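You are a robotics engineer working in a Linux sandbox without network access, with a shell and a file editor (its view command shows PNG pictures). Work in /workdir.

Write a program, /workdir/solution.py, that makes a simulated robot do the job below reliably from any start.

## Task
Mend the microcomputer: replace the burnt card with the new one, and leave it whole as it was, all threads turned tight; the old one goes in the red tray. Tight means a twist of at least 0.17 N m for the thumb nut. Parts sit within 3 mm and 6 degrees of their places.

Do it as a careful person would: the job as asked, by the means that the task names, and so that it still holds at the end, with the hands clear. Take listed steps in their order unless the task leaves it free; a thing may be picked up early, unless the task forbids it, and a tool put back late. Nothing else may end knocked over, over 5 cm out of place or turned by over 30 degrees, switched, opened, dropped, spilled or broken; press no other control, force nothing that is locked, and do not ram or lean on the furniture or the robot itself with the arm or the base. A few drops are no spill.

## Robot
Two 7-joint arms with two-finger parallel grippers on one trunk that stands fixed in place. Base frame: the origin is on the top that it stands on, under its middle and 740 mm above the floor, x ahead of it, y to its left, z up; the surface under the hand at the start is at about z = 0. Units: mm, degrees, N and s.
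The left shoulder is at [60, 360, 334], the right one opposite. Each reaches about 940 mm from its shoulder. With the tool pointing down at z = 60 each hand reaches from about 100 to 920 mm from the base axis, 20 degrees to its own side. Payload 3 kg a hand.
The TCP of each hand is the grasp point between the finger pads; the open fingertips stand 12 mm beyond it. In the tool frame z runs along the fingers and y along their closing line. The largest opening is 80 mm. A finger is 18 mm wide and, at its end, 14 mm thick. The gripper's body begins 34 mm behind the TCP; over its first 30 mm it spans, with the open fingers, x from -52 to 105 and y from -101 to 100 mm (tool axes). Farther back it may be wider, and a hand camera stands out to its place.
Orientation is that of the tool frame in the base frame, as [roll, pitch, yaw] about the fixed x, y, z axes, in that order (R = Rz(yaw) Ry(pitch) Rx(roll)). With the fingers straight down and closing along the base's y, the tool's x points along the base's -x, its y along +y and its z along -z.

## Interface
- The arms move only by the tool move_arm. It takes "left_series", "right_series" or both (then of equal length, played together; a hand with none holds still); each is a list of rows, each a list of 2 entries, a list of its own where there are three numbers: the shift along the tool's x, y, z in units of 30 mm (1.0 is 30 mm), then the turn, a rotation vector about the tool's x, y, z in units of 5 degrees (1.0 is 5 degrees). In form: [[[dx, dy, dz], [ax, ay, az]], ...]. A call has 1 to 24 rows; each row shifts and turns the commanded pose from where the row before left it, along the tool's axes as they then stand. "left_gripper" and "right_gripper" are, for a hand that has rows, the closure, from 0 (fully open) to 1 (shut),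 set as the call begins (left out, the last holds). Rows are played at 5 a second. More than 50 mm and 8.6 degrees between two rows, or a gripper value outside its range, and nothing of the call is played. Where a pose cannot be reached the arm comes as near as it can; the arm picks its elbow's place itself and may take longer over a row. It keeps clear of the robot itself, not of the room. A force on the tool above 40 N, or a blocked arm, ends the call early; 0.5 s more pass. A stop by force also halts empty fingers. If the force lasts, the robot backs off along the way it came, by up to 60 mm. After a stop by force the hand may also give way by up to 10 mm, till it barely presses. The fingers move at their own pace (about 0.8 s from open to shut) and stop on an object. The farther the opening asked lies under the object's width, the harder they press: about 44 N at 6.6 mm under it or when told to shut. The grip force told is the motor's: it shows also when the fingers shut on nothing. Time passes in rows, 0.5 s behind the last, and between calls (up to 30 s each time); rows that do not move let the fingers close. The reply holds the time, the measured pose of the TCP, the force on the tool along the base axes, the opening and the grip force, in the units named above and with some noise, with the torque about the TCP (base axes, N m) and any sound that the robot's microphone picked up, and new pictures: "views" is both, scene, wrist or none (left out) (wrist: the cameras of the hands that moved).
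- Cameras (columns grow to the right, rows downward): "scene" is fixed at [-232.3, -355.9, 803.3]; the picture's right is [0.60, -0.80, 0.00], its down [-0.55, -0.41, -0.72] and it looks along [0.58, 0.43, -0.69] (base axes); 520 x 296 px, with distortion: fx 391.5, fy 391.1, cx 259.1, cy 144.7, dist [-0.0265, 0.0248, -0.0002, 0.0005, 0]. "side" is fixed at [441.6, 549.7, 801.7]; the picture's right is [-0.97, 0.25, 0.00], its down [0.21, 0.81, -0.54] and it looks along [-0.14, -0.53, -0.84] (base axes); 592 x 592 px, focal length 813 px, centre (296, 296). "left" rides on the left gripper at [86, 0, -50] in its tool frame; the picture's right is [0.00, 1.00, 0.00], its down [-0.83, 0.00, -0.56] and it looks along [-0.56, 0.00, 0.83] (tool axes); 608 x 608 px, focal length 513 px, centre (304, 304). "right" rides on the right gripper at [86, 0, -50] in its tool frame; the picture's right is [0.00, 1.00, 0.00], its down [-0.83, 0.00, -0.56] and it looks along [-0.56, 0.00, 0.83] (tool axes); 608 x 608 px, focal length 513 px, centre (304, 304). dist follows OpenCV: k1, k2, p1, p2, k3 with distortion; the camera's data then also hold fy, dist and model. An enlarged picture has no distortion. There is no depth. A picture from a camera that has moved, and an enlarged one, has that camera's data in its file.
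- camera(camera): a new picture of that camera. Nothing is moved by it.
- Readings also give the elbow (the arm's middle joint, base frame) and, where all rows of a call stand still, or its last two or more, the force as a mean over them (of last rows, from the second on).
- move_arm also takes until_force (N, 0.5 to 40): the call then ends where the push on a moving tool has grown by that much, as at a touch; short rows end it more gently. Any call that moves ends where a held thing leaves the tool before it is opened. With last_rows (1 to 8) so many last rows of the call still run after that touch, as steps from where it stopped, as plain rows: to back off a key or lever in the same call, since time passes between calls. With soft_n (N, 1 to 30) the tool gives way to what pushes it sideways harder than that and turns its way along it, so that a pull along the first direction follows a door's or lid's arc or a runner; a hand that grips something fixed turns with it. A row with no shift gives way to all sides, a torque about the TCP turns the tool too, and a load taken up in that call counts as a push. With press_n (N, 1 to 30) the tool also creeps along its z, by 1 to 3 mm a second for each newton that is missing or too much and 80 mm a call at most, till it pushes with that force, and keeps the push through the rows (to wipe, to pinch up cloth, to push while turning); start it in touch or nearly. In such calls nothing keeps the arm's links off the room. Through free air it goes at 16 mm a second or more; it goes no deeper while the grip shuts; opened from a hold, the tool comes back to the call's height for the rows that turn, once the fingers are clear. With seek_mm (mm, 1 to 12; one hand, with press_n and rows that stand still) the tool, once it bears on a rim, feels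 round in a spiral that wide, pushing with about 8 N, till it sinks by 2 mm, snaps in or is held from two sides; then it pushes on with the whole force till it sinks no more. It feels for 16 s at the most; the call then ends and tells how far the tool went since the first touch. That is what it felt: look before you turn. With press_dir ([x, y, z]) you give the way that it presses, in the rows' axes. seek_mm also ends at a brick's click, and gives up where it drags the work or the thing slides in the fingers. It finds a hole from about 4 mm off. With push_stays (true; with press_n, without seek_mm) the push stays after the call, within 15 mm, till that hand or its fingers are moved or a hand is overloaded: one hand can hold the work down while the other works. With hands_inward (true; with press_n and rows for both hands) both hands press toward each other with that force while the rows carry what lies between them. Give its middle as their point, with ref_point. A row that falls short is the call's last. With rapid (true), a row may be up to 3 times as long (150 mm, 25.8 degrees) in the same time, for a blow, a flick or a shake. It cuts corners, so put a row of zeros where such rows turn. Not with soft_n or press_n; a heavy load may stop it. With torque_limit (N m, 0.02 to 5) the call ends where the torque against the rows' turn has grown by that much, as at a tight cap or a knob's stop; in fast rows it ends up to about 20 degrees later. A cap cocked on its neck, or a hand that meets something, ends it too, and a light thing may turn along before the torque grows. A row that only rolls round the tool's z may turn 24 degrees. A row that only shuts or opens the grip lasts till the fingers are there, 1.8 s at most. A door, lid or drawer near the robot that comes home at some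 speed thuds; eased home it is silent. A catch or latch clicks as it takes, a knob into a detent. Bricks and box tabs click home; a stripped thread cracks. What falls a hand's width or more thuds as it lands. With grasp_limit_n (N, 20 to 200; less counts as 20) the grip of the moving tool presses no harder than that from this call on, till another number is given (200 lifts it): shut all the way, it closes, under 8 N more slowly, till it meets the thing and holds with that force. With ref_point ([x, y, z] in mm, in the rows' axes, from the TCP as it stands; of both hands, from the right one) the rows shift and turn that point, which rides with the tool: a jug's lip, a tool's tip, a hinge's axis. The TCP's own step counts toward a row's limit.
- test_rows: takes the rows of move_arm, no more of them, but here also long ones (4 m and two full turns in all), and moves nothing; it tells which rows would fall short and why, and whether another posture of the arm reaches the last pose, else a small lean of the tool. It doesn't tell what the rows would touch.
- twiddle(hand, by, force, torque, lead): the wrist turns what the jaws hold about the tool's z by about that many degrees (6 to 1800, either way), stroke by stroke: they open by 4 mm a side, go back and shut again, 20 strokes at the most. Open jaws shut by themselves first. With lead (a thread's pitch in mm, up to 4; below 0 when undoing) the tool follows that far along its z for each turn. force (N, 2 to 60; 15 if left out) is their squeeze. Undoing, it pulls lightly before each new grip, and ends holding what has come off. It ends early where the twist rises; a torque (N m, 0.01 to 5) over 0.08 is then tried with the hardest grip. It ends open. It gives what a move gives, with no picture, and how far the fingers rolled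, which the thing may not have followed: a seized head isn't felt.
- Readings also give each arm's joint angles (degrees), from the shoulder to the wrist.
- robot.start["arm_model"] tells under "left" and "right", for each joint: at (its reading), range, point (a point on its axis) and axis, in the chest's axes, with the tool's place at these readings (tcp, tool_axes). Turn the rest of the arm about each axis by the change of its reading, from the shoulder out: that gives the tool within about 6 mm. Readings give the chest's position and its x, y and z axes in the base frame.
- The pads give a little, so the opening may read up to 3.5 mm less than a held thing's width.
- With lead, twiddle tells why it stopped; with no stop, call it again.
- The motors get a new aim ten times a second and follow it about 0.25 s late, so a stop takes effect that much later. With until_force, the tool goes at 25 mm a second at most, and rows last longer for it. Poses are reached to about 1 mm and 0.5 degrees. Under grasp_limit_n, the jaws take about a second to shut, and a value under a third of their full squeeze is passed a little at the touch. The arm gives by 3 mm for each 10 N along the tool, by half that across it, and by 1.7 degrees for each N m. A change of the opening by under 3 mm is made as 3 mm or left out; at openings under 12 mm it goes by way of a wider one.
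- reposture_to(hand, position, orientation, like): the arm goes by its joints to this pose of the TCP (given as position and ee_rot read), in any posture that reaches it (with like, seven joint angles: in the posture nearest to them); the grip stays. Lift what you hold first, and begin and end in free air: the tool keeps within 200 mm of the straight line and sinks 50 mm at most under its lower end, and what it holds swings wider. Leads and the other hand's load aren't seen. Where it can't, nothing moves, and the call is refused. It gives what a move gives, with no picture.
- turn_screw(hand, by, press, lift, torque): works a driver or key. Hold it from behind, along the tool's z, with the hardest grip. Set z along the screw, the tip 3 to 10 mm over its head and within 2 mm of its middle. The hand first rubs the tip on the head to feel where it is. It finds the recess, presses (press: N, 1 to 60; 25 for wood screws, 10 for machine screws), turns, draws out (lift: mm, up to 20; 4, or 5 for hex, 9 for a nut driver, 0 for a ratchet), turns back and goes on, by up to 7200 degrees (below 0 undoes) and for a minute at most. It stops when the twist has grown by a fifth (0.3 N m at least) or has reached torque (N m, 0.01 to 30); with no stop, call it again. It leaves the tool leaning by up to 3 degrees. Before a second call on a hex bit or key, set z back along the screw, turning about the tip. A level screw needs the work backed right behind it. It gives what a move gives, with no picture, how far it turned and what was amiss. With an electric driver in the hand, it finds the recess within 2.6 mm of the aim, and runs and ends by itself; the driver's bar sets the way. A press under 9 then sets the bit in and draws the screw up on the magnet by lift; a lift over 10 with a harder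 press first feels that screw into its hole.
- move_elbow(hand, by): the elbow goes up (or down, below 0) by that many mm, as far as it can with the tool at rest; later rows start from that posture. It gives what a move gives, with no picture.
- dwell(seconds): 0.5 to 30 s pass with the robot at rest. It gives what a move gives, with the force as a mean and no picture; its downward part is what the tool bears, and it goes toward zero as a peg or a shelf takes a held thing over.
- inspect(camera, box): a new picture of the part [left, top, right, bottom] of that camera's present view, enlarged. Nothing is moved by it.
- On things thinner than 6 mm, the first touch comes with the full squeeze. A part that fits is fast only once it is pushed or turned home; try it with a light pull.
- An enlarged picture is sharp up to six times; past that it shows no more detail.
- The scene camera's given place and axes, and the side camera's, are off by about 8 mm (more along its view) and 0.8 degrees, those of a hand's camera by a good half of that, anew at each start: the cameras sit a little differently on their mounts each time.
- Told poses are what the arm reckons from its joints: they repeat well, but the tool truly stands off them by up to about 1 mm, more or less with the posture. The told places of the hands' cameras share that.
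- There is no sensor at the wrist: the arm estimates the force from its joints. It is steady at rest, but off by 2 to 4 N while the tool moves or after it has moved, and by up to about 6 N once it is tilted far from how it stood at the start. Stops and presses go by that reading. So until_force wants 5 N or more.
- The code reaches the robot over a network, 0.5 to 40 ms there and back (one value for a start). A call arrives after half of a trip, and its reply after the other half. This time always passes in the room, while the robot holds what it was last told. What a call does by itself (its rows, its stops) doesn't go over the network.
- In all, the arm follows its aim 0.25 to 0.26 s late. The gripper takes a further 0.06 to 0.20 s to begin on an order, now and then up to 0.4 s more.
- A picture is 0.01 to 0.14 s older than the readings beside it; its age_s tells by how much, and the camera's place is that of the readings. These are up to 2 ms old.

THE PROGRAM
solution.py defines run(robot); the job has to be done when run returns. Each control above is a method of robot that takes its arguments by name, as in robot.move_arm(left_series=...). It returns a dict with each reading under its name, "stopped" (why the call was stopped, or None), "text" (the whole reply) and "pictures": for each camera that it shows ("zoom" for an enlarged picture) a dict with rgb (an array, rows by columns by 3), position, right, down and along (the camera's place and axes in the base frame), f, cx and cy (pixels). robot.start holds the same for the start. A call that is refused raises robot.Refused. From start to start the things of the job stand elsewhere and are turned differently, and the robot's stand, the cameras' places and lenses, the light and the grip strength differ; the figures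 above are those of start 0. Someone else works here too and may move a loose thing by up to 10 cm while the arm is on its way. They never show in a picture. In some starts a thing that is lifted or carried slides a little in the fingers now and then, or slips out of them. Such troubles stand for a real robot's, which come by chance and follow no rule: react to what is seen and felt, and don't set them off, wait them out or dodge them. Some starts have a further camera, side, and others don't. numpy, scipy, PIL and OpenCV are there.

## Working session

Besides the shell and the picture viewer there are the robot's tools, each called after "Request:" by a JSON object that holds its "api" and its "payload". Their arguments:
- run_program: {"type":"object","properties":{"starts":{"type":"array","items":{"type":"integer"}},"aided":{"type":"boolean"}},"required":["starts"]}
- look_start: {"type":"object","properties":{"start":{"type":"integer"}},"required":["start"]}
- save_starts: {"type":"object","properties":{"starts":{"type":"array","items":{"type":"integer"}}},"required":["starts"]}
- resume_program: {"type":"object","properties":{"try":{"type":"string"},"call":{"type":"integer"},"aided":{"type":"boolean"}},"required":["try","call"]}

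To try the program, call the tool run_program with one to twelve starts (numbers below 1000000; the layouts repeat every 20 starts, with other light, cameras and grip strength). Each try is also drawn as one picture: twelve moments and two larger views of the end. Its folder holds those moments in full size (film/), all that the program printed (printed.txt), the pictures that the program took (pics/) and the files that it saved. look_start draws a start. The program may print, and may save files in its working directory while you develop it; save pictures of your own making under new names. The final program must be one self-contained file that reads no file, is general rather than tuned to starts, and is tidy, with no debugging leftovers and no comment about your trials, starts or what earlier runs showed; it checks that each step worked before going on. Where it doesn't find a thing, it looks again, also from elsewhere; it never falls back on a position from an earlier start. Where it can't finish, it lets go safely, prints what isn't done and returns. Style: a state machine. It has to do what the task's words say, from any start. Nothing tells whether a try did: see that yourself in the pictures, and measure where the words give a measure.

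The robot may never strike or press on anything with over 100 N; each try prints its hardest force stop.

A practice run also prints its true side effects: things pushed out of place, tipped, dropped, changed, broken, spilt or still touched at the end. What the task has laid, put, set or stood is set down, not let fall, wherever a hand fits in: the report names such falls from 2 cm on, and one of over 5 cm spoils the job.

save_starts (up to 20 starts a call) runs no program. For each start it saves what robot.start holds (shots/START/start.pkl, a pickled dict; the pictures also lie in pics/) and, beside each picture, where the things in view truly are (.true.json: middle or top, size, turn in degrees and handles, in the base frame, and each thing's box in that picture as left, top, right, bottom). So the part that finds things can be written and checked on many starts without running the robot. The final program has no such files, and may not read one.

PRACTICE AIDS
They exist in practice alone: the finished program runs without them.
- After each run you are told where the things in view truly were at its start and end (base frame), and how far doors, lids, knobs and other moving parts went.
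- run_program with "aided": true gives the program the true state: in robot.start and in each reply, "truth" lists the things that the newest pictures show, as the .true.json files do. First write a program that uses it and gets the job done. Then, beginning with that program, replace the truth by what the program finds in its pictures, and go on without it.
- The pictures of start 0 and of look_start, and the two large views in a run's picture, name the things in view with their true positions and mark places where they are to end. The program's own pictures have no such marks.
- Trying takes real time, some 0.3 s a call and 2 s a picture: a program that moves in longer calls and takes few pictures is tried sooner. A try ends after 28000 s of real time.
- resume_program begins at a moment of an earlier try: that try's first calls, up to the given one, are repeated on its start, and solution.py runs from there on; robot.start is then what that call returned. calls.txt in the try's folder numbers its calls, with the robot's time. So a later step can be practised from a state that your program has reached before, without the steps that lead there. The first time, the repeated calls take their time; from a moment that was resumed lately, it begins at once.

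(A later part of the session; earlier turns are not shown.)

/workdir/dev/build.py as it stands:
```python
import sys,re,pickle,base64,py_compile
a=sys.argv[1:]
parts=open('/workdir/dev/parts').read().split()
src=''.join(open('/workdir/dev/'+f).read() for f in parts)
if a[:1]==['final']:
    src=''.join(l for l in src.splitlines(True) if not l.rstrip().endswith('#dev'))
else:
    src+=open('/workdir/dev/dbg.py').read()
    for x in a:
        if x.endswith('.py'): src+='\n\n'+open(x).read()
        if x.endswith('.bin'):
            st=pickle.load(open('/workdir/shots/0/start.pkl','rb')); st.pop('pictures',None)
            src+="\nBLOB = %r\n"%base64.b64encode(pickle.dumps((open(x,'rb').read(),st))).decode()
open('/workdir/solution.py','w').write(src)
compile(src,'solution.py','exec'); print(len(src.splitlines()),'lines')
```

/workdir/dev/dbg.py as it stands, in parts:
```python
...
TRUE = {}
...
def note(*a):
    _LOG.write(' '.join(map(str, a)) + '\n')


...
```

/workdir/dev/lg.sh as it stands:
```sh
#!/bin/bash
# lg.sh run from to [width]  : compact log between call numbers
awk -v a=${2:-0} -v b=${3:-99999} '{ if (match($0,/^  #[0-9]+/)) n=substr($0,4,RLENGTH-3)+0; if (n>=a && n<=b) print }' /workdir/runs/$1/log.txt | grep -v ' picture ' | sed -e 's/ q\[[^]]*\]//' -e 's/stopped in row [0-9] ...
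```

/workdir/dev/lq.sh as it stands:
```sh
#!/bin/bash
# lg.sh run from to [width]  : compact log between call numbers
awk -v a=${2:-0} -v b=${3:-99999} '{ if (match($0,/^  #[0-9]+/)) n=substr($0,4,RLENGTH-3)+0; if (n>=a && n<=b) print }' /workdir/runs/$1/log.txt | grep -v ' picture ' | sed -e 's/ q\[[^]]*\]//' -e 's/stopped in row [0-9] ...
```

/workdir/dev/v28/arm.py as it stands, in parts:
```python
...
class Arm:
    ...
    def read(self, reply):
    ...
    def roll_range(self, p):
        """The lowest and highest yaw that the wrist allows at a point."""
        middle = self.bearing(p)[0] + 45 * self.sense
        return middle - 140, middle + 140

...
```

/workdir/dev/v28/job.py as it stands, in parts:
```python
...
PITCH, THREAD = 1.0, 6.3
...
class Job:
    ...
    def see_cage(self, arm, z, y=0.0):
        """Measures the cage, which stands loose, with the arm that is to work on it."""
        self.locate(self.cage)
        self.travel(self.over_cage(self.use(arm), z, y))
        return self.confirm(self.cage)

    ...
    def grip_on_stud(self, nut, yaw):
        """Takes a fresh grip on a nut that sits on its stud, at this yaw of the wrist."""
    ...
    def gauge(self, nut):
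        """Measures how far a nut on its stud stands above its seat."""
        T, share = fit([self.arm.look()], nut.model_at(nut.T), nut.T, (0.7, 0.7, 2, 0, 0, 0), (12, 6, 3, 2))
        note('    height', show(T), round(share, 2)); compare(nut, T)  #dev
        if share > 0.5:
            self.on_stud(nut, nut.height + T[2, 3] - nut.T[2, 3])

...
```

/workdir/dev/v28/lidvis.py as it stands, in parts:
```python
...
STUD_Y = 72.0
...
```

View /workdir/runs/028_start137/film.png

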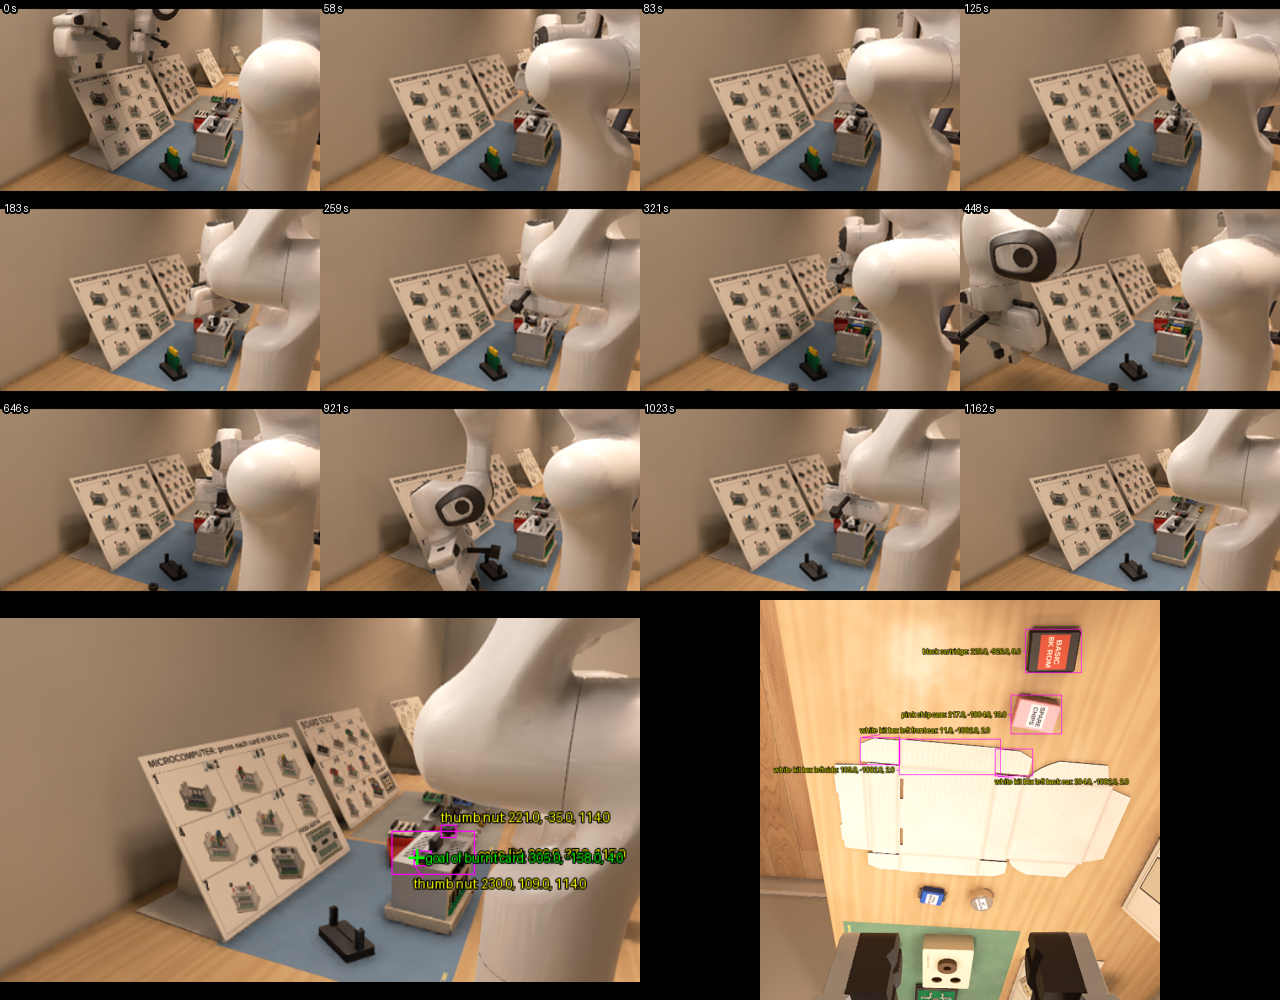

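```bash
cd /workdir/dev; grep -h leant ../runs/028_start138/log.txt ../runs/028_start141/log.txt | cut -c1-420; echo; ./lq.sh 028_start137 330 392 330; grep -h 'stops so far' ../runs/028_start135/log.txt | head -2 | cut -c1-330
```

```text
  #254 t455.4 L feel<approach<grasp p[468.1 516.0 25.0] y-89.5 F[1.2, -0.4, 3.8] T-0.03 w34.6 q[11, 26, -24, 144, 41, 15, -141] the left forearm leant on something, up to 9 N
  #255 t457.1 L feel<approach<grasp p[467.8 515.7 16.3] y-89.5 F[1.5, -1.1, 3.6] T0.02 w34.6 q[9, 27, -22, 143, 43, 14, -142] the left forearm leant on something, up to 10 N
  #258 t473.3 L go<approach<grasp p[435.6 499.6 52.9] y-89.6 F[-1.2, 0.2, -0.1] T-0.27 w34.6 q[28, 20, -39, 151, 46, 17, -143] the left forearm leant on something, up to 6 N
  #259 t475.1 L feel<approach<grasp p[434.9 500.0 24.0] y-89.6 F[-1.4, 0.1, -1.0] T-0.19 w34.6 q[20, 25, -30, 148, 55, 15, -150] the left forearm leant on something, up to 11 N
  #260 t476.6 L feel<approach<grasp p[436.0 500.1 18.0] y-89.6 F[-1.8, 0.8, -0.1] T-0.2 w34.6 q[20, 26, -30, 147, 57, 16, -152] the left forearm leant on something, up to 4 N

#330 t559.4 L roll_to<grip_on_stud<tighten p[228.4 -31.7 125.2] y28.8 F[0.8, 1.1, 1.5] T-0.34 w32.6 
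#331 t560.1 L go<grip_on_stud<tighten p[228.3 -31.6 125.7] y27.5 F[0.9, -0.3, 1.0] T-0.34 w32.6 
#332 t561.4 L shut<grip_on_stud<tighten p[228.5 -31.7 125.9] y27.6 F[1.0, -1.0, 1.2] T-0.39 w23.5 
#333 t565.9 L roll_to<tighten p[227.9 -31.4 125.0] y-251.8 F[-0.8, 1.5, 1.2] T-0.37 w22.5 
AT right nut [228.5 -31.8 114.9] yaw 0.2 tilt 0.0
#334 t566.9 L open<tighten p[228.3 -32.5 126.0] y-251.8 F[0.2, 0.4, 0.4] T-0.27 w32.6 
height [227.73 -33.09 123.38 | 0 0 0.17] 0.92
AT right nut [227.7 -33.1 114.9] yaw 0.2 tilt 0.0
AT right nut [228.5 -31.8 114.9] yaw 0.2 tilt 0.0
#336 t569.8 L roll_to<grip_on_stud<tighten p[228.4 -31.5 125.9] y28.8 F[-0.2, 0.2, 0.3] T-0.35 w32.6 
#337 t570.5 L go<grip_on_stud<tighten p[228.4 -31.4 124.3] y27.9 F[0.2, 0.9, 0.9] T-0.16 w32.6 
#338 t571.8 L shut<grip_on_stud<tighten p[228.4 -31.5 124.3] y27.9 F[0.4, 0.6, 0.9] T-0.13 w23.7 
#339 t574.9 L roll_to<tighten p[228.2 -32.4 123.5] y-251.5 F[0.7, -1.1, 2.0] T0.05 w22.5 
AT right nut [228.5 -31.8 114.1] yaw 0.2 tilt 0.0
#340 t575.8 L open<tighten p[228.3 -32.4 124.7] y-252.0 F[-0.1, 0.2, 1.8] T-0.27 w32.6 
height [227.42 -33.23 122.66 | 0 0 0.17] 0.92
AT right nut [227.4 -33.2 114.2] yaw 0.2 tilt 0.0
AT right nut [228.5 -31.8 114.2] yaw 0.2 tilt 0.0
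#342 t578.8 L roll_to<grip_on_stud<tighten p[228.3 -32.1 124.3] y29.0 F[0.4, 0.2, 0.3] T-0.18 w32.6 
#343 t579.5 L go<grip_on_stud<tighten p[228.2 -32.1 123.1] y28.1 F[2.0, 0.8, 1.4] T-0.16 w32.6 
#344 t580.8 L shut<grip_on_stud<tighten p[228.1 -31.9 123.1] y27.8 F[1.6, 2.7, 2.5] T-0.33 w23.5 
#345 t581.8 L roll_to<tighten p[228.4 -31.9 123.0] y6.9 F[-0.7, 1.8, 3.4] T-0.16 w22.8 TORQUE
AT right nut [228.5 -31.8 114.1] yaw 0.2 tilt 0.0
#346 t582.7 L open<tighten p[228.4 -31.9 123.0] y6.9 F[0.3, 0.5, 2.0] T-0.19 w32.8 
height [226.55 -32.16 122.33 | 0 0 0.17] 0.89
AT right nut [226.5 -32.2 113.8] yaw 0.2 tilt 0.0
AT right nut [228.5 -31.8 113.8] yaw 0.2 tilt 0.0
#348 t584.2 L roll_to<grip_on_stud<tighten p[228.6 -32.3 123.5] y-112.1 F[1.0, -0.4, 0.6] T-0.25 w32.8 
#349 t584.9 L go<grip_on_stud<tighten p[228.1 -31.3 122.7] y-111.2 F[1.3, 0.2, 1.1] T-0.26 w32.8 
#350 t586.0 L shut<grip_on_stud<tighten p[228.3 -31.4 122.8] y-111.2 F[0.7, 1.3, 2.5] T-0.32 w24.1 
#351 t645.7 L tighten p[227.3 -33.0 123.8] y-266.3 F[0.4, 1.4, 1.5] T-0.28 w37.8 fingers rolled: 691.0 | strokes: 7
TROUBLE tighten the right nut the right nut is not tight yet
#352 t646.6 L open<back_off p[227.2 -33.0 123.8] y-266.3 F[0.4, 1.3, 1.6] T-0.28 w47.7 
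#353 t649.1 L feel<back_off p[226.4 -32.9 168.2] y-266.3 F[0.2, -0.3, 1.2] T-0.3 w47.7 
STATE tighten the right nut call 353
routes [ 831.  925.  924.  902.  852.  852.  859.  874.  911.  972.  972.  968. 1152. 1107.  914.  907.  953.]
#354 t654.1 L travel<see_cage<tighten p[228.8 -31.7 166.5] y-89.4 F[0.7, 0.2, 2.3] T-0.09 w47.7 
#355 t655.1 L raise_elbow<travel<see_cage p[228.8 -31.6 166.4] y-89.6 F[1.0, -0.7, 2.2] T-0.19 w47.7 left hand out of reach, approached as far as the arm can: row 1
AT cage [227.2  39.   58. ] yaw -0.8 tilt 0.0
AT lid [227.2  39.  115.5] yaw -0.8 tilt 0.0
AT right nut [226.2 -33.  113.8] yaw -0.8 tilt 0.0
#357 t657.1 L roll_to<grip_on_stud<tighten p[228.9 -31.3 166.4] y28.4 F[0.3, 1.2, 1.1] T-0.3 w32.8 
#358 t658.2 L go<grip_on_stud<tighten p[225.9 -33.1 143.6] y27.4 F[-0.3, -0.1, 1.4] T-0.21 w32.8 
#359 t659.9 L feel<grip_on_stud<tighten p[226.7 -32.6 122.6] y27.8 F[-0.5, -0.2, 1.6] T-0.32 w32.8 
#360 t661.0 L shut<grip_on_stud<tighten p[226.6 -32.5 122.6] y27.8 F[-0.6, 0.4, 2.9] T-0.33 w24.2 
#361 t661.8 L roll_to<tighten p[226.5 -32.5 122.4] y20.0 F[-1.5, -0.4, 1.9] T-0.36 w23.8 TORQUE
AT right nut [226.2 -33.  113.8] yaw -0.8 tilt 0.0
#362 t663.2 L open<tighten p[226.4 -32.5 122.4] y20.5 F[-0.9, 0.1, 1.6] T-0.3 w32.8 
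height [226.04 -32.65 122.38 | 0 0 -0.78] 0.88
AT right nut [226.  -32.7 113.9] yaw -0.8 tilt 0.0
AT right nut [226.2 -33.  113.9] yaw -0.8 tilt 0.0
#364 t665.0 L roll_to<grip_on_stud<tighten p[226.3 -32.4 122.8] y-112.4 F[-0.1, -0.2, 1.2] T-0.19 w32.8 
#365 t665.7 L go<grip_on_stud<tighten p[226.5 -33.4 122.8] y-111.8 F[-0.6, 0.4, 0.8] T-0.22 w32.8 
#366 t666.9 L shut<grip_on_stud<tighten p[226.7 -33.6 122.8] y-111.9 F[0.2, 0.1, 0.7] T-0.15 w23.9 
#367 t712.7 L tighten p[227.2 -32.7 123.0] y7.1 F[-0.2, -0.2, 2.5] T-0.24 w37.7 fingers rolled: 177.0 | strokes: 6 | stopped: the twist at the wrist rose to the torque asked for
#368 t771.9 L tighten p[221.0 -33.0 124.4] y-200.5 F[0.5, 0.2, 2.4] T-0.21 w36.5 fingers rolled: 720.0 | strokes: 7
TROUBLE tighten the right nut the right nut is not tight yet
#369 t772.8 L open<back_off p[221.0 -33.0 124.3] y-200.5 F[0.5, 0.2, 2.3] T-0.21 w46.5 
#370 t775.3 L feel<back_off p[221.1 -33.0 170.4] y-200.5 F[0.7, -0.9, 1.8] T-0.12 w46.5 
STATE tighten the right nut call 370
#371 t778.7 L travel<see_cage<tighten p[225.5 -32.6 163.6] y-90.5 F[1.0, -0.7, 2.0] T-0.25 w46.5 
AT cage [225.4  37.6  58. ] yaw -2.7 tilt 0.0
AT lid [225.4  37.6 115.5] yaw -2.7 tilt 0.0
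AT right nut [222.1 -34.3 113.9] yaw -2.7 tilt 0.0
#373 t780.5 L roll_to<grip_on_stud<tighten p[225.9 -33.1 164.6] y27.2 F[0.3, 0.5, 2.4] T-0.32 w34.4 
#374 t781.6 L go<grip_on_stud<tighten p[222.4 -34.4 142.8] y27.2 F[0.7, 0.6, 3.1] T-0.21 w34.4 
#375 t783.1 L feel<grip_on_stud<tighten p[222.5 -34.1 123.5] y27.2 F[-0.3, 0.0, 3.2] T-0.21 w34.4 
#376 t784.2 L shut<grip_on_stud<tighten p[222.4 -34.1 123.4] y27.2 F[0.3, -1.4, 3.2] T-0.17 w24.2 
#377 t786.1 L roll_to<tighten p[222.8 -33.8 123.3] y-52.6 F[2.6, -2.0, 1.9] T0.02 w23.9 TORQUE
AT right nut [222.1 -34.3 113.7] yaw -2.7 tilt 0.0
#378 t787.5 L open<tighten p[222.3 -32.9 123.4] y-53.2 F[0.0, -1.3, 1.3] T-0.24 w32.8 
height [222.05 -33.67 122.25 | 0 0 -2.67] 0.88
AT right nut [222.1 -33.7 113.8] yaw -2.7 tilt 0.0
AT right nut [222.1 -34.3 113.8] yaw -2.7 tilt 0.0
#380 t788.7 L roll_to<grip_on_stud<tighten p[222.6 -34.0 123.4] y-113.0 F[0.7, -0.5, 2.2] T-0.17 w32.8 
#381 t789.4 L go<grip_on_stud<tighten p[222.6 -34.0 123.3] y-112.2 F[0.5, -0.7, 2.7] T-0.21 w32.8 
#382 t790.5 L shut<grip_on_stud<tighten p[222.7 -34.2 123.3] y-112.2 F[1.7, -3.1, 3.1] T-0.34 w24.2 
#383 t827.8 L tighten p[222.7 -34.7 122.3] y-92.4 F[-0.1, -0.5, 1.6] T-0.19 w37.9 fingers rolled: 174.0 | strokes: 5 | stopped: the twist at the wrist rose to the torque asked for
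#384 t854.9 L tighten p[222.7 -34.5 122.3] y-48.3 F[1.3, -0.5, 2.8] T-0.2 w36.1 fingers rolled: 196.0 | strokes: 4 | stopped: the twist at the wrist rose to the torque asked for
#385 t855.6 L go<rise<travel p[222.8 -34.6 151.0] y-48.2 F[0.7, -0.9, -0.8] T-0.18 w36.1 
#386 t857.3 L travel<see_cage<tighten p[221.8 -34.1 164.3] y-93.1 F[-0.2, -0.3, 1.0] T-0.16 w36.1 
#387 t858.6 L raise_elbow<travel<see_cage p[221.9 -34.5 164.8] y-92.9 F[0.2, -2.1, 1.5] T-0.28 w36.1 left hand out of reach, approached as far as the arm can: row 1
AT cage [225.7  36.6  58. ] yaw -3.4 tilt 0.0
AT lid [225.7  36.6 115.5] yaw -3.4 tilt 0.0
AT right nut [221.5 -35.3 113.8] yaw -3.4 tilt 0.0
STATE set the left nut on its stud call 388
grip right 4.7 tight 0 [324.42 310.24 18.19 | 180 0 -60]
#389 t860.7 L travel<withdraw<use p[224.6 37.4 360.5] y-92.9 F[0.8, -1.0, 1.9] T-0.31 w36.1 
#390 t862.1 L raise_elbow<travel<withdraw p[225.0 37.6 360.1] y-92.9 F[0.6, -1.0, 2.2] T-0.25 w36.1 left hand out of reach, approached as far as the arm can: row 1
#391 t864.1 L swing<stand_by<withdraw p[439.8 360.3 399.7] y-0.1 F[-0.1, -0.7, 1.4] T-0.28 w36.1 
#392 t867.3 L swing<stand_by<withdraw p[111.2 947.6 399.6] y85.1 F[1.1, 0.5, 2.4] T-0.25 w36.1 
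  #199 t361.7 L feel<lower<scrap p[134.4 -185.8 76.7] y-65.5 F[-2.1, 1.5, 1.0] T0.03 w35.0 q[98, 25, -15, 137, -5, -1, 25] stops so far: 1 | stopped in row 8 (left hand): the arm was blocked (arm near the robot's body); the commanded pose is now the measured one
  #200 t365.8 L feel<lift<back_off p[134.5 -185.8 122.2] y-65.6 F[-0.5, 2.2, -1.0] T-0.06 w35.0 q[100, 18, -17, 139, -6, 4, 25] stops so far: 1
```

```bash
cd /workdir/dev; for d in ../runs/028_* ../runs/025_* ../runs/023_*; do echo $(basename $d) $(grep 'fingers rolled' $d/log.txt | sed -e 's/.*fingers rolled: \([0-9.-]*\).*strokes: \([0-9]*\)\(.*\)/\1x\2\3/' -e 's/ | stopped: the twist at the wrist rose.*/+/' -e 's/\.0x/x/' | cut -c1-30 | tr '\n' ' '); done; ./lq.sh 028_start141 250 262 250; grep -E '^  #25[4-9] ' ../runs/028_start141/log.txt | cut -c1-140
```

```text
028_start130 249x4+ 149x4+ 320x5+ 368x4+
028_start131 217x7+ 288x5+ 11x2+ 1x2+
028_start132 12x2+ 174x5+ 258x5+ 245x7+
028_start133 336x4+ 451x7+ 1x2+ 199x5+
028_start134 11x2+ 1x2+ 144x6+ 195x4+
028_start135 2x2+ 2x2+ 12x2+ 1x2+
028_start136 144x5+ 197x6+ 54x2+ 193x4+
028_start137 691x7 177x6+ 720x7 174x5+ 196x4+ 498x5+ 364x6+
028_start138 17x2+ 0x2+ 174x5+ 261x6+
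028_start139 173x6+ 2x2+ 303x5+ 188x5+
028_start140 149x3+ 105x3+ 45x2+ 279x4+
028_start141 191x4+ 1x2+ 42x2+ 2x2+
025_start112 374x6+ 206x6+ 1x2+ 269x5+
025_start113 17x2+ 1x2+ 1x2+ 1x2+
025_start114 17x2+ 0x2+ 280x5+ 90x4+
025_start115 1x2+ 1x2+ 505x8+ 701x7
025_start116 11x2+ 1x2+ 2x2+ 2x2+
025_start117 490x7 63x2+ 63x3+ 1x2+ 372x6+
025_start118 1x2+ 131x5+ 11x2+ 1x2+
025_start119 2x2+ 2x2+ 2x2+ 1x2+
025_start121 1x2+ 312x4+ 45x2+ 2x2+
025_start125 2x2+ 1x2+ 21x2+ 2x2+
025_start127 2x2+ 1x2+ 255x7+ 1x2+
025_start129
023_start100 265x5+ 220x5+ 228x5+ 94x5+
023_start101
023_start102 170x5+ 2x2+ 258x5+ 335x7+
023_start103 1x2+ 580x8+ 227x4+ 237x4+
023_start104 2x2+ 2x2+ 639x7+ 0x2+
023_start105
023_start106 2x2+ 1x2+ 2x2+ 1x2+
023_start107
023_start108 87x3+ 1x2+ 39x2+ 154x4+
023_start109 2x2+ 229x5+ 85x3+ 2x2+
023_start110 170x5+ 238x4+ 2x2+ 1x2+
023_start111 17x2+ 164x5+ 12x2+ 2x2+
#250 t459.1 L swing<use<see_cage p[440.2 359.9 400.3] y0.1 F[-1.5, 0.8, -2.3] T-0.19 w80.0 
#251 t461.9 L swing<use<see_cage p[179.2 40.1 359.8] y-89.5 F[-0.5, -0.2, -1.7] T-0.24 w80.0 
#252 t463.6 L travel<see_cage<close p[179.5 41.2 165.4] y-89.9 F[-1.9, 0.1, -1.0] T-0.28 w80.0 
AT cage [179.7  40.4  58. ] yaw -0.1 tilt 0.0
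grip left 1.1 tight 0 [435.60 499.40 17.18 | 180 0 90.38]
routes [ 384.  342.  966. 1132. 1345. 1225. 1083.  396.  335.  388.  323. 1309. 1391. 1369.  433.  336.  390.]
#254 t469.8 L travel<take<fetch p[437.8 499.1 149.8] y-89.7 F[-1.1, -0.2, -0.4] T-0.14 w34.6 
#255 t470.7 L raise_elbow<travel<take p[437.7 499.0 149.8] y-89.6 F[-1.4, -0.2, -0.7] T-0.15 w34.6 left hand out of reach, approached as far as the arm can: row 1
#256 t472.2 L go<travel<take p[435.2 499.9 61.3] y-89.7 F[-0.2, -0.3, -0.9] T-0.27 w34.6 
AT lid [435.3 500.1  13.3] yaw 0.5 tilt 0.0
#258 t473.3 L go<approach<grasp p[435.6 499.6 52.9] y-89.6 F[-1.2, 0.2, -0.1] T-0.27 w34.6 the left forearm leant on something, up to 6 N
#259 t475.1 L feel<approach<grasp p[434.9 500.0 24.0] y-89.6 F[-1.4, 0.1, -1.0] T-0.19 w34.6 the left forearm leant on something, up to 11 N
#260 t476.6 L feel<approach<grasp p[436.0 500.1 18.0] y-89.6 F[-1.8, 0.8, -0.1] T-0.2 w34.6 the left forearm leant on something, up to 4 N
#261 t477.8 L shut<grasp<take p[436.0 500.1 18.0] y-89.6 F[-1.9, 0.8, -0.2] T-0.2 w13.8 
#262 t479.7 L feel<lift<take p[435.6 499.7 33.5] y-89.7 F[-1.5, 0.4, -2.9] T-0.22 w13.8 
  #254 t469.8 L travel<take<fetch p[437.8 499.1 149.8] y-89.7 F[-1.1, -0.2, -0.4] T-0.14 w34.6 q[45, -10, -68, 154, -19, 30, -96] 
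  #255 t470.7 L raise_elbow<travel<take p[437.7 499.0 149.8] y-89.6 F[-1.4, -0.2, -0.7] T-0.15 w34.6 q[45, -10, -68, 154, -19, 30, -96] left
  #256 t472.2 L go<travel<take p[435.2 499.9 61.3] y-89.7 F[-0.2, -0.3, -0.9] T-0.27 w34.6 q[30, 18, -42, 152, 43, 18, -141] 
  #257 picture {'camera': 'left'}
  #258 t473.3 L go<approach<grasp p[435.6 499.6 52.9] y-89.6 F[-1.2, 0.2, -0.1] T-0.27 w34.6 q[28, 20, -39, 151, 46, 17, -143] the left fore
  #259 t475.1 L feel<approach<grasp p[434.9 500.0 24.0] y-89.6 F[-1.4, 0.1, -1.0] T-0.19 w34.6 q[20, 25, -30, 148, 55, 15, -150] the left fo
```

View /workdir/runs/028_start141/film.png

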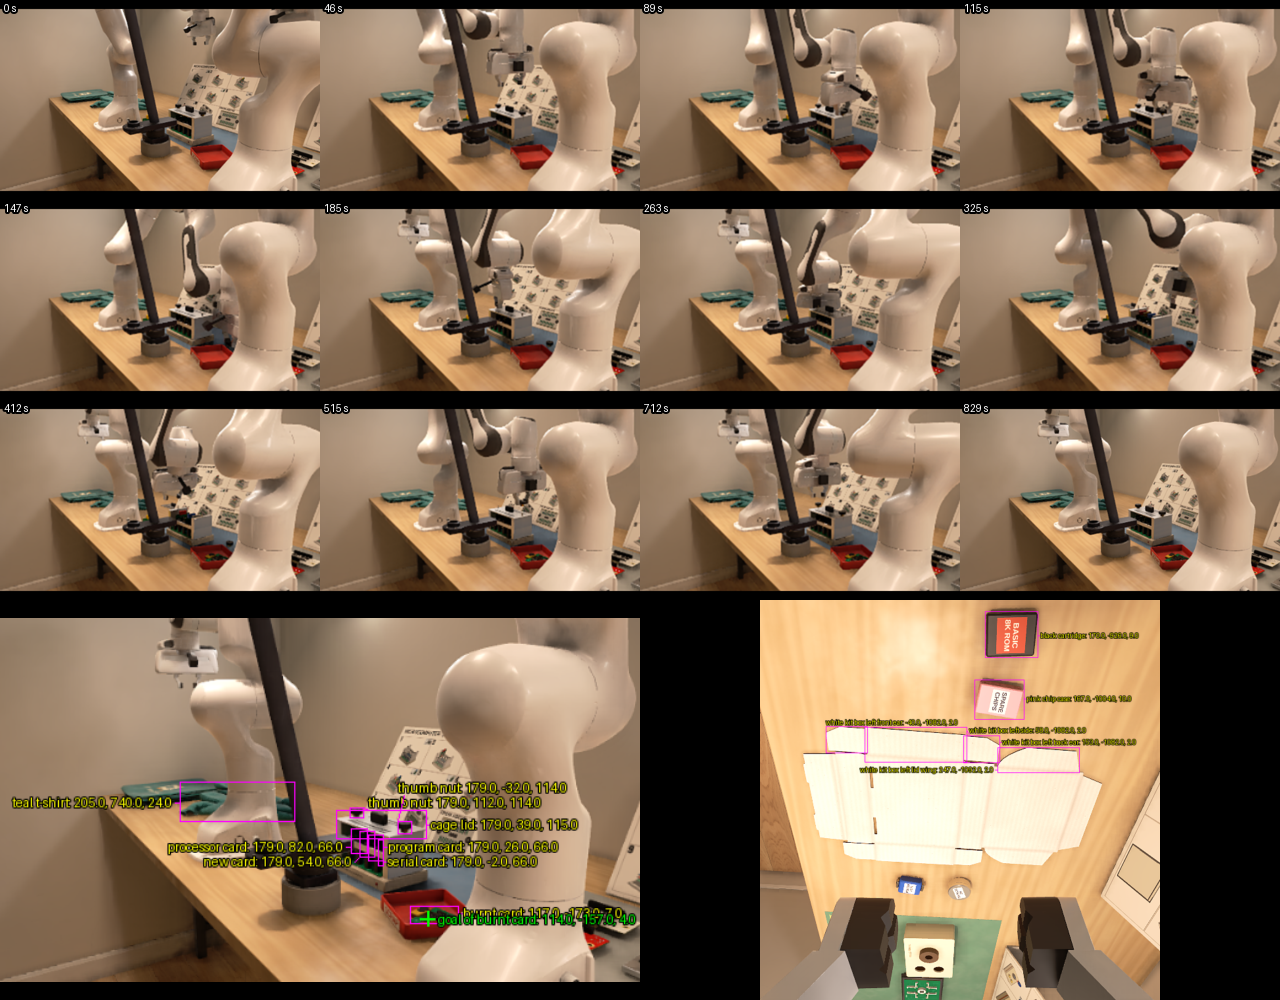

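```bash
cd /workdir/dev; grep -n 'twiddle' e*.py h_*.py old/* -r 2>/dev/null | cut -c1-220 | head -20; grep -l 'fingers rolled' ../runs/00*/*.txt ../runs/01[0-2]*/*.txt | head -30
```

```text
e10.py:60:                A.read(self.robot.twiddle(hand='left', by=720, force=15, torque=0.25 if mode == 3 else 0.7, lead=1.0)); note(A.reply['text']); A.look(); true('nuts', 'cage lid')
e2.py:21:        r = A.take(robot.twiddle(hand='right', by=-720, force=25, lead=-0.8)); A.log(); short(r)
e9.py:46:                A.read(self.robot.twiddle(hand='left', by=720, force=15, torque=0.25 if mode == 3 else 0.45, lead=1.0)); note(A.reply['text']); A.look(); true('nuts', 'cage lid')
old/job.py:679:        arm.read(self.robot.twiddle(hand=arm.hand, by=360, force=15, torque=0.3, lead=PITCH))
old/v14/job.py:523:            stopped = arm.read(self.robot.twiddle(hand=arm.hand, by=360, force=15, torque=0.3, lead=PITCH))
../runs/003_start0/printed.txt
../runs/012_start22/log.txt
```

```bash
cd /workdir/dev; sed -n 35,75p e10.py; for f in $(grep -l 'fingers rolled' ../runs/00*/*.txt ../runs/01[0-3]*/*.txt); do echo == $f; grep -B3 -A3 'fingers rolled' $f | grep -v -E '^(left|right|chest)_?' | cut -c1-260 | head -40; done | head -120
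```

```text
        x, y, _ = carry(self.cage, (0, -72, 0))
        lo, hi = A.roll_range((x, y))
        A.go(hand_pose(x, y, 165, -90), opening=34)
        A.roll(-90 - lo)
        A.go(hand_pose(x, y, 135, lo))
        A.go(hand_pose(x, y, 120, lo), 8); A.look(); true('nuts')
        A.shut(30)
        def steps(by, n, every=2):
            for k in range(n):
                A.play([[[0, 0, 0], [0, 0, by / 5]], STILL, STILL])
                if k % every == every - 1: A.look(); true('nuts', 'cage lid')
                A.roll(-200); A.look(); true('nuts')
        mode = {276: 1, 89: 2, 241: 3, 178: 4, 180: 1}[key]
        note('MODE', mode)
        if mode in (1, 2):
            A.shut(200 if mode == 1 else 20)
            A.roll(-60); A.open(32); A.shut(200 if mode == 1 else 20)
            A.roll(100); A.open(32); A.roll(-100); A.shut(200 if mode == 1 else 20)
            A.roll(130)
            steps(6, 26, 2)
            A.open(32); A.look(); true('nuts', 'cage lid'); A.shut(200)
            steps(-3, 9, 3)
        if mode in (3, 4):
            A.open(32); A.roll(100)
            for k in range(3):
                A.read(self.robot.twiddle(hand='left', by=720, force=15, torque=0.25 if mode == 3 else 0.7, lead=1.0)); note(A.reply['text']); A.look(); true('nuts', 'cage lid')
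            A.shut(200); steps(-3, 9, 3)
        if mode == 5:
            A.open(32); A.roll(-60); A.shut(30)
            for k in range(3):
                A.roll(90, torque_limit=0.4); note(A.reply['text']); A.play([STILL] * 3); A.look(); true('nuts', 'cage lid')
            A.open(32); A.roll(-100); A.shut(30)
            for k in range(3):
                A.play([[[0, 0, 0], [0, 0, 0.4]]] * 15, torque_limit=0.4); A.play([STILL] * 3); A.look(); true('nuts', 'cage lid')
            A.open(32); A.shut(200); steps(-3, 9, 3)
        A.open(34); A.rise(200)


def run(robot):
    guarded(Job(Counted(robot)).all)
== ../runs/003_start0/printed.txt
 t 27.7 right [279.8  61.9 121. ] [179.9, 0.2, 179.9] F [-2.5 -1.5  3.2] T [-0.15, 0.21, -0.04] w 22.9 g 26.5 q [13.5, 15.3, 46.3, 141.5, -23.0, 29.6, 79.0] 
 t 78.1 right [278.3  62.5 123.5] [-179.8, -0.6, 0.7] F [-0.5  1.  -0.4] T [0.03, 0.08, -0.13] w 35.9 g 0.2 q [-6.8, 26.1, 65.4, 139.8, -43.2, 36.2, -87.5] 
t: 78.1
fingers rolled: -720.0
strokes: 5
[{'name': 'thumb nut', 'centre': [278.0, 63.0, 116.0], 'size': [23.0, 23.0, 17.0], 'yaw': -89.0, 'tilt': 0, 'foot_top_z': [107.0, 124.0]}, {'name': 'thumb nut', 'centre': [280.0, -81.0, 114.0], 'size': [23.0, 23.0, 17.0], 'yaw': -89.0, 'tilt': 0, 'foot_top_z':
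['stopped', 'text', 't', 'left_position', 'left_ee_rot', 'left_wrist_force', 'left_mean force', 'left_ft_torque', 'left_width', 'left_grasp_force', 'left_joint angles', 'left_elbow', 'right_position', 'right_ee_rot', 'right_wrist_force', 'right_mean force', 'r
 t 139.9 right [276.8  62.9 124.9] [-179.6, -0.7, 1.3] F [-1.9  0.9  0.3] T [-0.11, -0.07, -0.08] w 35.9 g 0.1 q [-1.8, 21.2, 61.0, 140.9, -36.1, 33.1, -92.7] 
t: 139.9
fingers rolled: -720.0
strokes: 6
[{'name': 'thumb nut', 'centre': [277.0, 63.0, 118.0], 'size': [23.0, 23.0, 17.0], 'yaw': -89.0, 'tilt': 0, 'foot_top_z': [109.0, 126.0]}, {'name': 'thumb nut', 'centre': [280.0, -81.0, 114.0], 'size': [23.0, 23.0, 17.0], 'yaw': -89.0, 'tilt': 0, 'foot_top_z':
['stopped', 'text', 't', 'left_position', 'left_ee_rot', 'left_wrist_force', 'left_mean force', 'left_ft_torque', 'left_width', 'left_grasp_force', 'left_joint angles', 'left_elbow', 'right_position', 'right_ee_rot', 'right_wrist_force', 'right_mean force', 'r
 t 200.2 right [276.8  62.9 131.6] [-179.3, -1.1, 2.1] F [-0.8 -0.7 -0.6] T [0.0, 0.14, -0.3] w 22.9 g 21.2 q [-0.5, 18.0, 60.2, 141.6, -31.7, 31.9, -96.4] STOP it has come off its thread and is still held
t: 200.2
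fingers rolled: -720.0
strokes: 6
stopped: it has come off its thread and is still held
[{'name': 'thumb nut', 'centre': [276.0, 63.0, 125.0], 'size': [23.0, 23.0, 17.0], 'yaw': -88.0, 'tilt': 0, 'foot_top_z': [116.0, 133.0]}, {'name': 'thumb nut', 'centre': [280.0, -81.0, 114.0], 'size': [23.0, 23.0, 17.0], 'yaw': -89.0, 'tilt': 0, 'foot_top_z':
['stopped', 'text', 't', 'left_position', 'left_ee_rot', 'left_wrist_force', 'left_ft_torque', 'left_width', 'left_grasp_force', 'left_joint angles', 'left_elbow', 'right_position', 'right_ee_rot', 'right_wrist_force', 'right_ft_torque', 'right_width', 'right_
== ../runs/012_start22/log.txt
MODE 3
  #33 t34.7 L open<all<guarded p[280.5 17.9 120.6] y-29.9 F[1.0, 0.9, -0.8] T[0.05, 0.17, -0.08] w32.2 g0 q[59, 1, -2, 155, 0, 23, 27] 
  #34 t36.2 L roll<all<guarded p[280.5 18.2 119.8] y-130.6 F[1.0, 2.5, 0.1] T[-0.33, 0.1, -0.02] w32.2 g0 q[54, 1, 2, 155, 0, 23, -73] 
  #35 t63.5 L all<guarded p[280.8 17.9 118.8] y-157.2 F[1.1, 1.8, -0.4] T[-0.17, -0.1, -0.12] w37.8 g0 q[44, 2, 12, 155, -2, 22, -98] fingers rolled: 230.0 | strokes: 4 | stopped: the twist at the wrist rose to the torque asked for
t: 63.5
--
fingers rolled: 230.0
strokes: 4
stopped: the twist at the wrist rose to the torque asked for
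  #36 picture {'camera': 'left'}
    TRUE nuts [([280.0, 162.0, 114.0], -90.0, 0), ([280.0, 18.0, 114.0], -113.0, 0)]
    TRUE cage lid ([280.0, 90.0, 115.0], -90.0, 0, [103.0, 128.0])
  #37 t75.0 L all<guarded p[281.0 17.9 118.6] y-160.3 F[0.7, 2.2, 0.0] T[-0.28, 0.04, 0.0] w35.8 g0 q[43, 2, 13, 155, -2, 22, -101] fingers rolled: 2.0 | strokes: 2 | stopped: the twist at the wrist rose to the torque asked for
t: 75.0
--
fingers rolled: 2.0
strokes: 2
stopped: the twist at the wrist rose to the torque asked for
  #38 picture {'camera': 'left'}
    TRUE nuts [([280.0, 162.0, 114.0], -90.0, 0), ([280.0, 18.0, 114.0], -116.0, 0)]
    TRUE cage lid ([280.0, 90.0, 115.0], -90.0, 0, [103.0, 128.0])
  #39 t86.5 L all<guarded p[281.2 18.0 118.4] y-162.5 F[1.7, 1.1, 0.0] T[-0.09, -0.04, -0.12] w35.8 g0 q[43, 2, 13, 155, -2, 22, -103] fingers rolled: 1.0 | strokes: 2 | stopped: the twist at the wrist rose to the torque asked for
t: 86.5
--
fingers rolled: 1.0
strokes: 2
stopped: the twist at the wrist rose to the torque asked for
  #40 picture {'camera': 'left'}
== ../runs/013_start3/log.txt
MODE 4
  #19 t22.1 L open<all<guarded p[230.7 -81.1 119.2] y-254.0 F[-0.4, -0.9, -0.2] T[0.17, -0.16, 0.04] w32.1 g0 q[58, 10, 9, 142, -3, 26, -183] 
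  #20 t24.0 L roll<all<guarded p[228.0 -80.2 118.0] y51.6 F[-0.2, -2.3, -0.5] T[0.3, -0.2, 0.01] w32.1 g0 q[1, 25, 63, 140, -42, 35, -209] left hand out of reach, approached as far as the arm can: row 4 (row 4: joint 7 at its end (1 is at the shoulder); short 
  #21 t70.9 L all<guarded p[226.5 -81.2 118.2] y-157.6 F[1.3, -1.0, -1.5] T[0.28, -0.03, -0.11] w37.0 g0 q[24, 14, 42, 142, -19, 28, -74] stops so far: 1, the hardest at 40 N | fingers rolled: 199.0 | strokes: 5 | stopped: it turns too hard, or the strokes sli
t: 70.9
--
stops so far: 1, the hardest at 40 N
fingers rolled: 199.0
strokes: 5
stopped: it turns too hard, or the strokes slip, at about 0.65 N m
  #22 picture {'camera': 'left'}
    TRUE nuts [([230.0, 62.0, 114.0], -92.0, 0), ([225.0, -82.0, 114.0], -141.0, 0)]
    TRUE cage lid ([227.0, -10.0, 115.0], -92.0, 0, [103.0, 128.0])
  #23 t108.8 L all<guarded p[222.1 -82.0 118.7] y-168.4 F[2.3, -0.4, -0.1] T[0.21, 0.27, -0.09] w38.0 g0 q[20, 15, 46, 142, -22, 29, -82] stops so far: 1, the hardest at 40 N | fingers rolled: 180.0 | strokes: 5 | stopped: it turns too hard, or the strokes sli
t: 108.8
--
stops so far: 1, the hardest at 40 N
fingers rolled: 180.0
strokes: 5
stopped: it turns too hard, or the strokes slip, at about 0.54 N m
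  #24 picture {'camera': 'left'}
    TRUE nuts [([231.0, 62.0, 114.0], -93.0, 0), ([222.0, -82.0, 114.0], -142.0, 0)]
    TRUE cage lid ([226.0, -10.0, 115.0], -93.0, 0, [103.0, 128.0])
  #25 t147.7 L all<guarded p[222.4 -79.7 118.0] y-189.1 F[0.1, 0.0, -0.1] T[0.11, -0.18, -0.01] w0.0 g30 q[15, 16, 51, 142, -27, 29, -99] stops so far: 1, the hardest at 40 N | fingers rolled: 236.0 | strokes: 3 | stopped: the grip shut on nothing
t: 147.7
--
stops so far: 1, the hardest at 40 N
fingers rolled: 236.0
strokes: 3
stopped: the grip shut on nothing
  #26 picture {'camera': 'left'}
```

```bash
cd /workdir/dev; cat > h_tw.py <<'EOF'
def hook(job):
    def tighten(nut):
        arm = job.usual[nut]
        job.see_cage(arm, 165, nut.side * STUD_Y)
        low, high = arm.roll_range(nut.middle)
        for force in (30, 30, 45, 45, 22, 22):
            job.grip_on_stud(nut, (low + high) / 2)
            arm.read(job.robot.twiddle(hand=arm.hand, by=360, force=force, torque=0.3, lead=PITCH))
            job.gauge(nut); note('FORCE', force, [(t['centre'], t['yaw']) for t in TRUE.get('thumb nut', []) + TRUE.get('cage lid', [])])
        raise RuntimeError('done')
    job.states['tighten the right nut'] = (tighten, job.nuts[0])
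EOF
python build.py ../runs/028_start137/state_0353.bin h_tw.py
```

```text
2230 lines
```

Request:
{"api": "resume_program", "payload": {"try": "028_start137", "call": 353, "aided": true}}

```text
start 137: the program ran to its end; ended at 799 s after 34 calls; force stops 0; side effects: none; picture: runs/029_start137/film.png
truly, at the start (base frame, mm): cage lid middle [230.0, 40.0, 115.0], turned -90.0 degrees; processor card middle [230.0, 82.0, 66.0], turned -90.0 degrees; new card middle [313.0, 207.0, 41.0], turned -126.0 degrees; program card middle [230.0, 26.0, 66.0], turned -90.0 degrees; serial card middle [230.0, -2.0, 66.0], turned -90.0 degrees; thumb nut middle [230.0, 112.0, 114.0], turned -90.0 degrees; thumb nut middle [230.0, -32.0, 114.0], turned -90.0 degrees; burnt card middle [230.0, 54.0, 66.0], turned -90.0 degrees; red tray top [305.0, -158.0, 4.0], turned 111.0 degrees; leaflet middle [553.0, 69.0, 133.0], turned -94.0 degrees; leaflet middle [590.0, -470.0, 133.0], turned -90.0 degrees; white rig board middle [373.0, -310.0, 11.0], turned -88.0 degrees; card stand middle [313.0, 207.0, 22.0], turned -126.0 degrees; red tray middle [305.0, -158.0, 13.0], turned -69.0 degrees; red rig board middle [283.0, -310.0, 11.0], turned -93.0 degrees
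truly, at the end (base frame, mm): cage lid middle [224.0, 36.0, 115.0], turned -92.0 degrees; processor card middle [226.0, 79.0, 66.0], turned -91.0 degrees; new card middle [225.0, 51.0, 66.0], turned -91.0 degrees; program card middle [224.0, 23.0, 66.0], turned -91.0 degrees; serial card middle [224.0, -5.0, 66.0], turned -91.0 degrees; thumb nut middle [325.0, 310.0, 9.0], turned -90.0 degrees; thumb nut middle [223.0, -35.0, 114.0], turned -132.0 degrees; burnt card middle [298.0, -172.0, 7.0], turned -117.0 degrees; red tray top [305.0, -158.0, 4.0], turned 111.0 degrees; card cage middle [225.0, 37.0, 58.0], turned -91.0 degrees; red tray middle [305.0, -158.0, 13.0], turned -69.0 degrees; nylon spacer middle [211.0, -257.0, 8.0], turned -90.0 degrees; card stand middle [313.0, 207.0, 22.0], turned -126.0 degrees; nylon spacer middle [207.0, -300.0, 8.0], turned -90.0 degrees; red rig board middle [283.0, -310.0, 11.0], turned -93.0 degrees; nylon spacer middle [211.0, -343.0, 8.0], turned -90.0 degrees
CRASH RuntimeError('done')
```

```bash
cd /workdir/dev; ./lq.sh 029_start137 353 450 250 | grep -E 'FORCE|rolled'; grep -m2 'TRUE right nut' ../runs/029_start137/log.txt
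```

```text
#361 t673.8 L tighten p[225.8 -32.6 123.1] y-133.1 F[0.1, -0.5, 1.3] T-0.36 w37.7 fingers rolled: 18.0 | strokes: 2 | stopped: the twist at the wrist rose to the torque asked for
FORCE 30 [([325.0, 310.0, 9.0], -90.0), ([226.0, -33.0, 114.0], -133.0), ([227.0, 38.0, 115.0], -91.0)]
#366 t689.2 L tighten p[225.1 -33.3 123.5] y-132.5 F[0.4, 0.0, 2.2] T-0.23 w37.7 fingers rolled: 18.0 | strokes: 2 | stopped: the twist at the wrist rose to the torque asked for
FORCE 30 [([325.0, 310.0, 9.0], -90.0), ([226.0, -33.0, 114.0], -133.0), ([227.0, 38.0, 115.0], -91.0)]
#371 t705.3 L tighten p[225.1 -32.9 124.4] y-127.0 F[-0.1, -0.8, 1.3] T-0.2 w37.4 fingers rolled: 15.0 | strokes: 2 | stopped: the twist at the wrist rose to the torque asked for
FORCE 45 [([325.0, 310.0, 9.0], -90.0), ([225.0, -34.0, 114.0], -128.0), ([226.0, 38.0, 115.0], -92.0)]
#376 t720.7 L tighten p[224.7 -32.6 123.8] y-129.4 F[-0.6, 0.0, 1.3] T-0.31 w37.4 fingers rolled: 11.0 | strokes: 2 | stopped: the twist at the wrist rose to the torque asked for
FORCE 45 [([325.0, 310.0, 9.0], -90.0), ([223.0, -34.0, 114.0], -130.0), ([225.0, 37.0, 115.0], -92.0)]
#381 t782.6 L tighten p[223.0 -34.9 124.3] y-92.9 F[0.2, 0.2, 2.3] T-0.22 w38.4 fingers rolled: 296.0 | strokes: 7 | stopped: the twist at the wrist rose to the torque asked for
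FORCE 22 [([325.0, 310.0, 9.0], -90.0), ([223.0, -35.0, 114.0], -132.0), ([224.0, 36.0, 115.0], -92.0)]
#386 t798.8 L tighten p[224.4 -33.5 123.7] y-132.9 F[0.0, 0.3, 3.2] T-0.15 w37.7 fingers rolled: 18.0 | strokes: 2 | stopped: the twist at the wrist rose to the torque asked for
FORCE 22 [([325.0, 310.0, 9.0], -90.0), ([223.0, -35.0, 114.0], -132.0), ([224.0, 36.0, 115.0], -92.0)]
    TRUE right nut [226.1 -33.1 113.8] err [-0.9 -0.1 -0.2] yaw -0.8/-131.0 tilt 0.0/0
    TRUE right nut [226.2 -32.1 114. ] err [ 0.2  0.9 -0. ] yaw -0.8/-133.0 tilt 0.0/0
```

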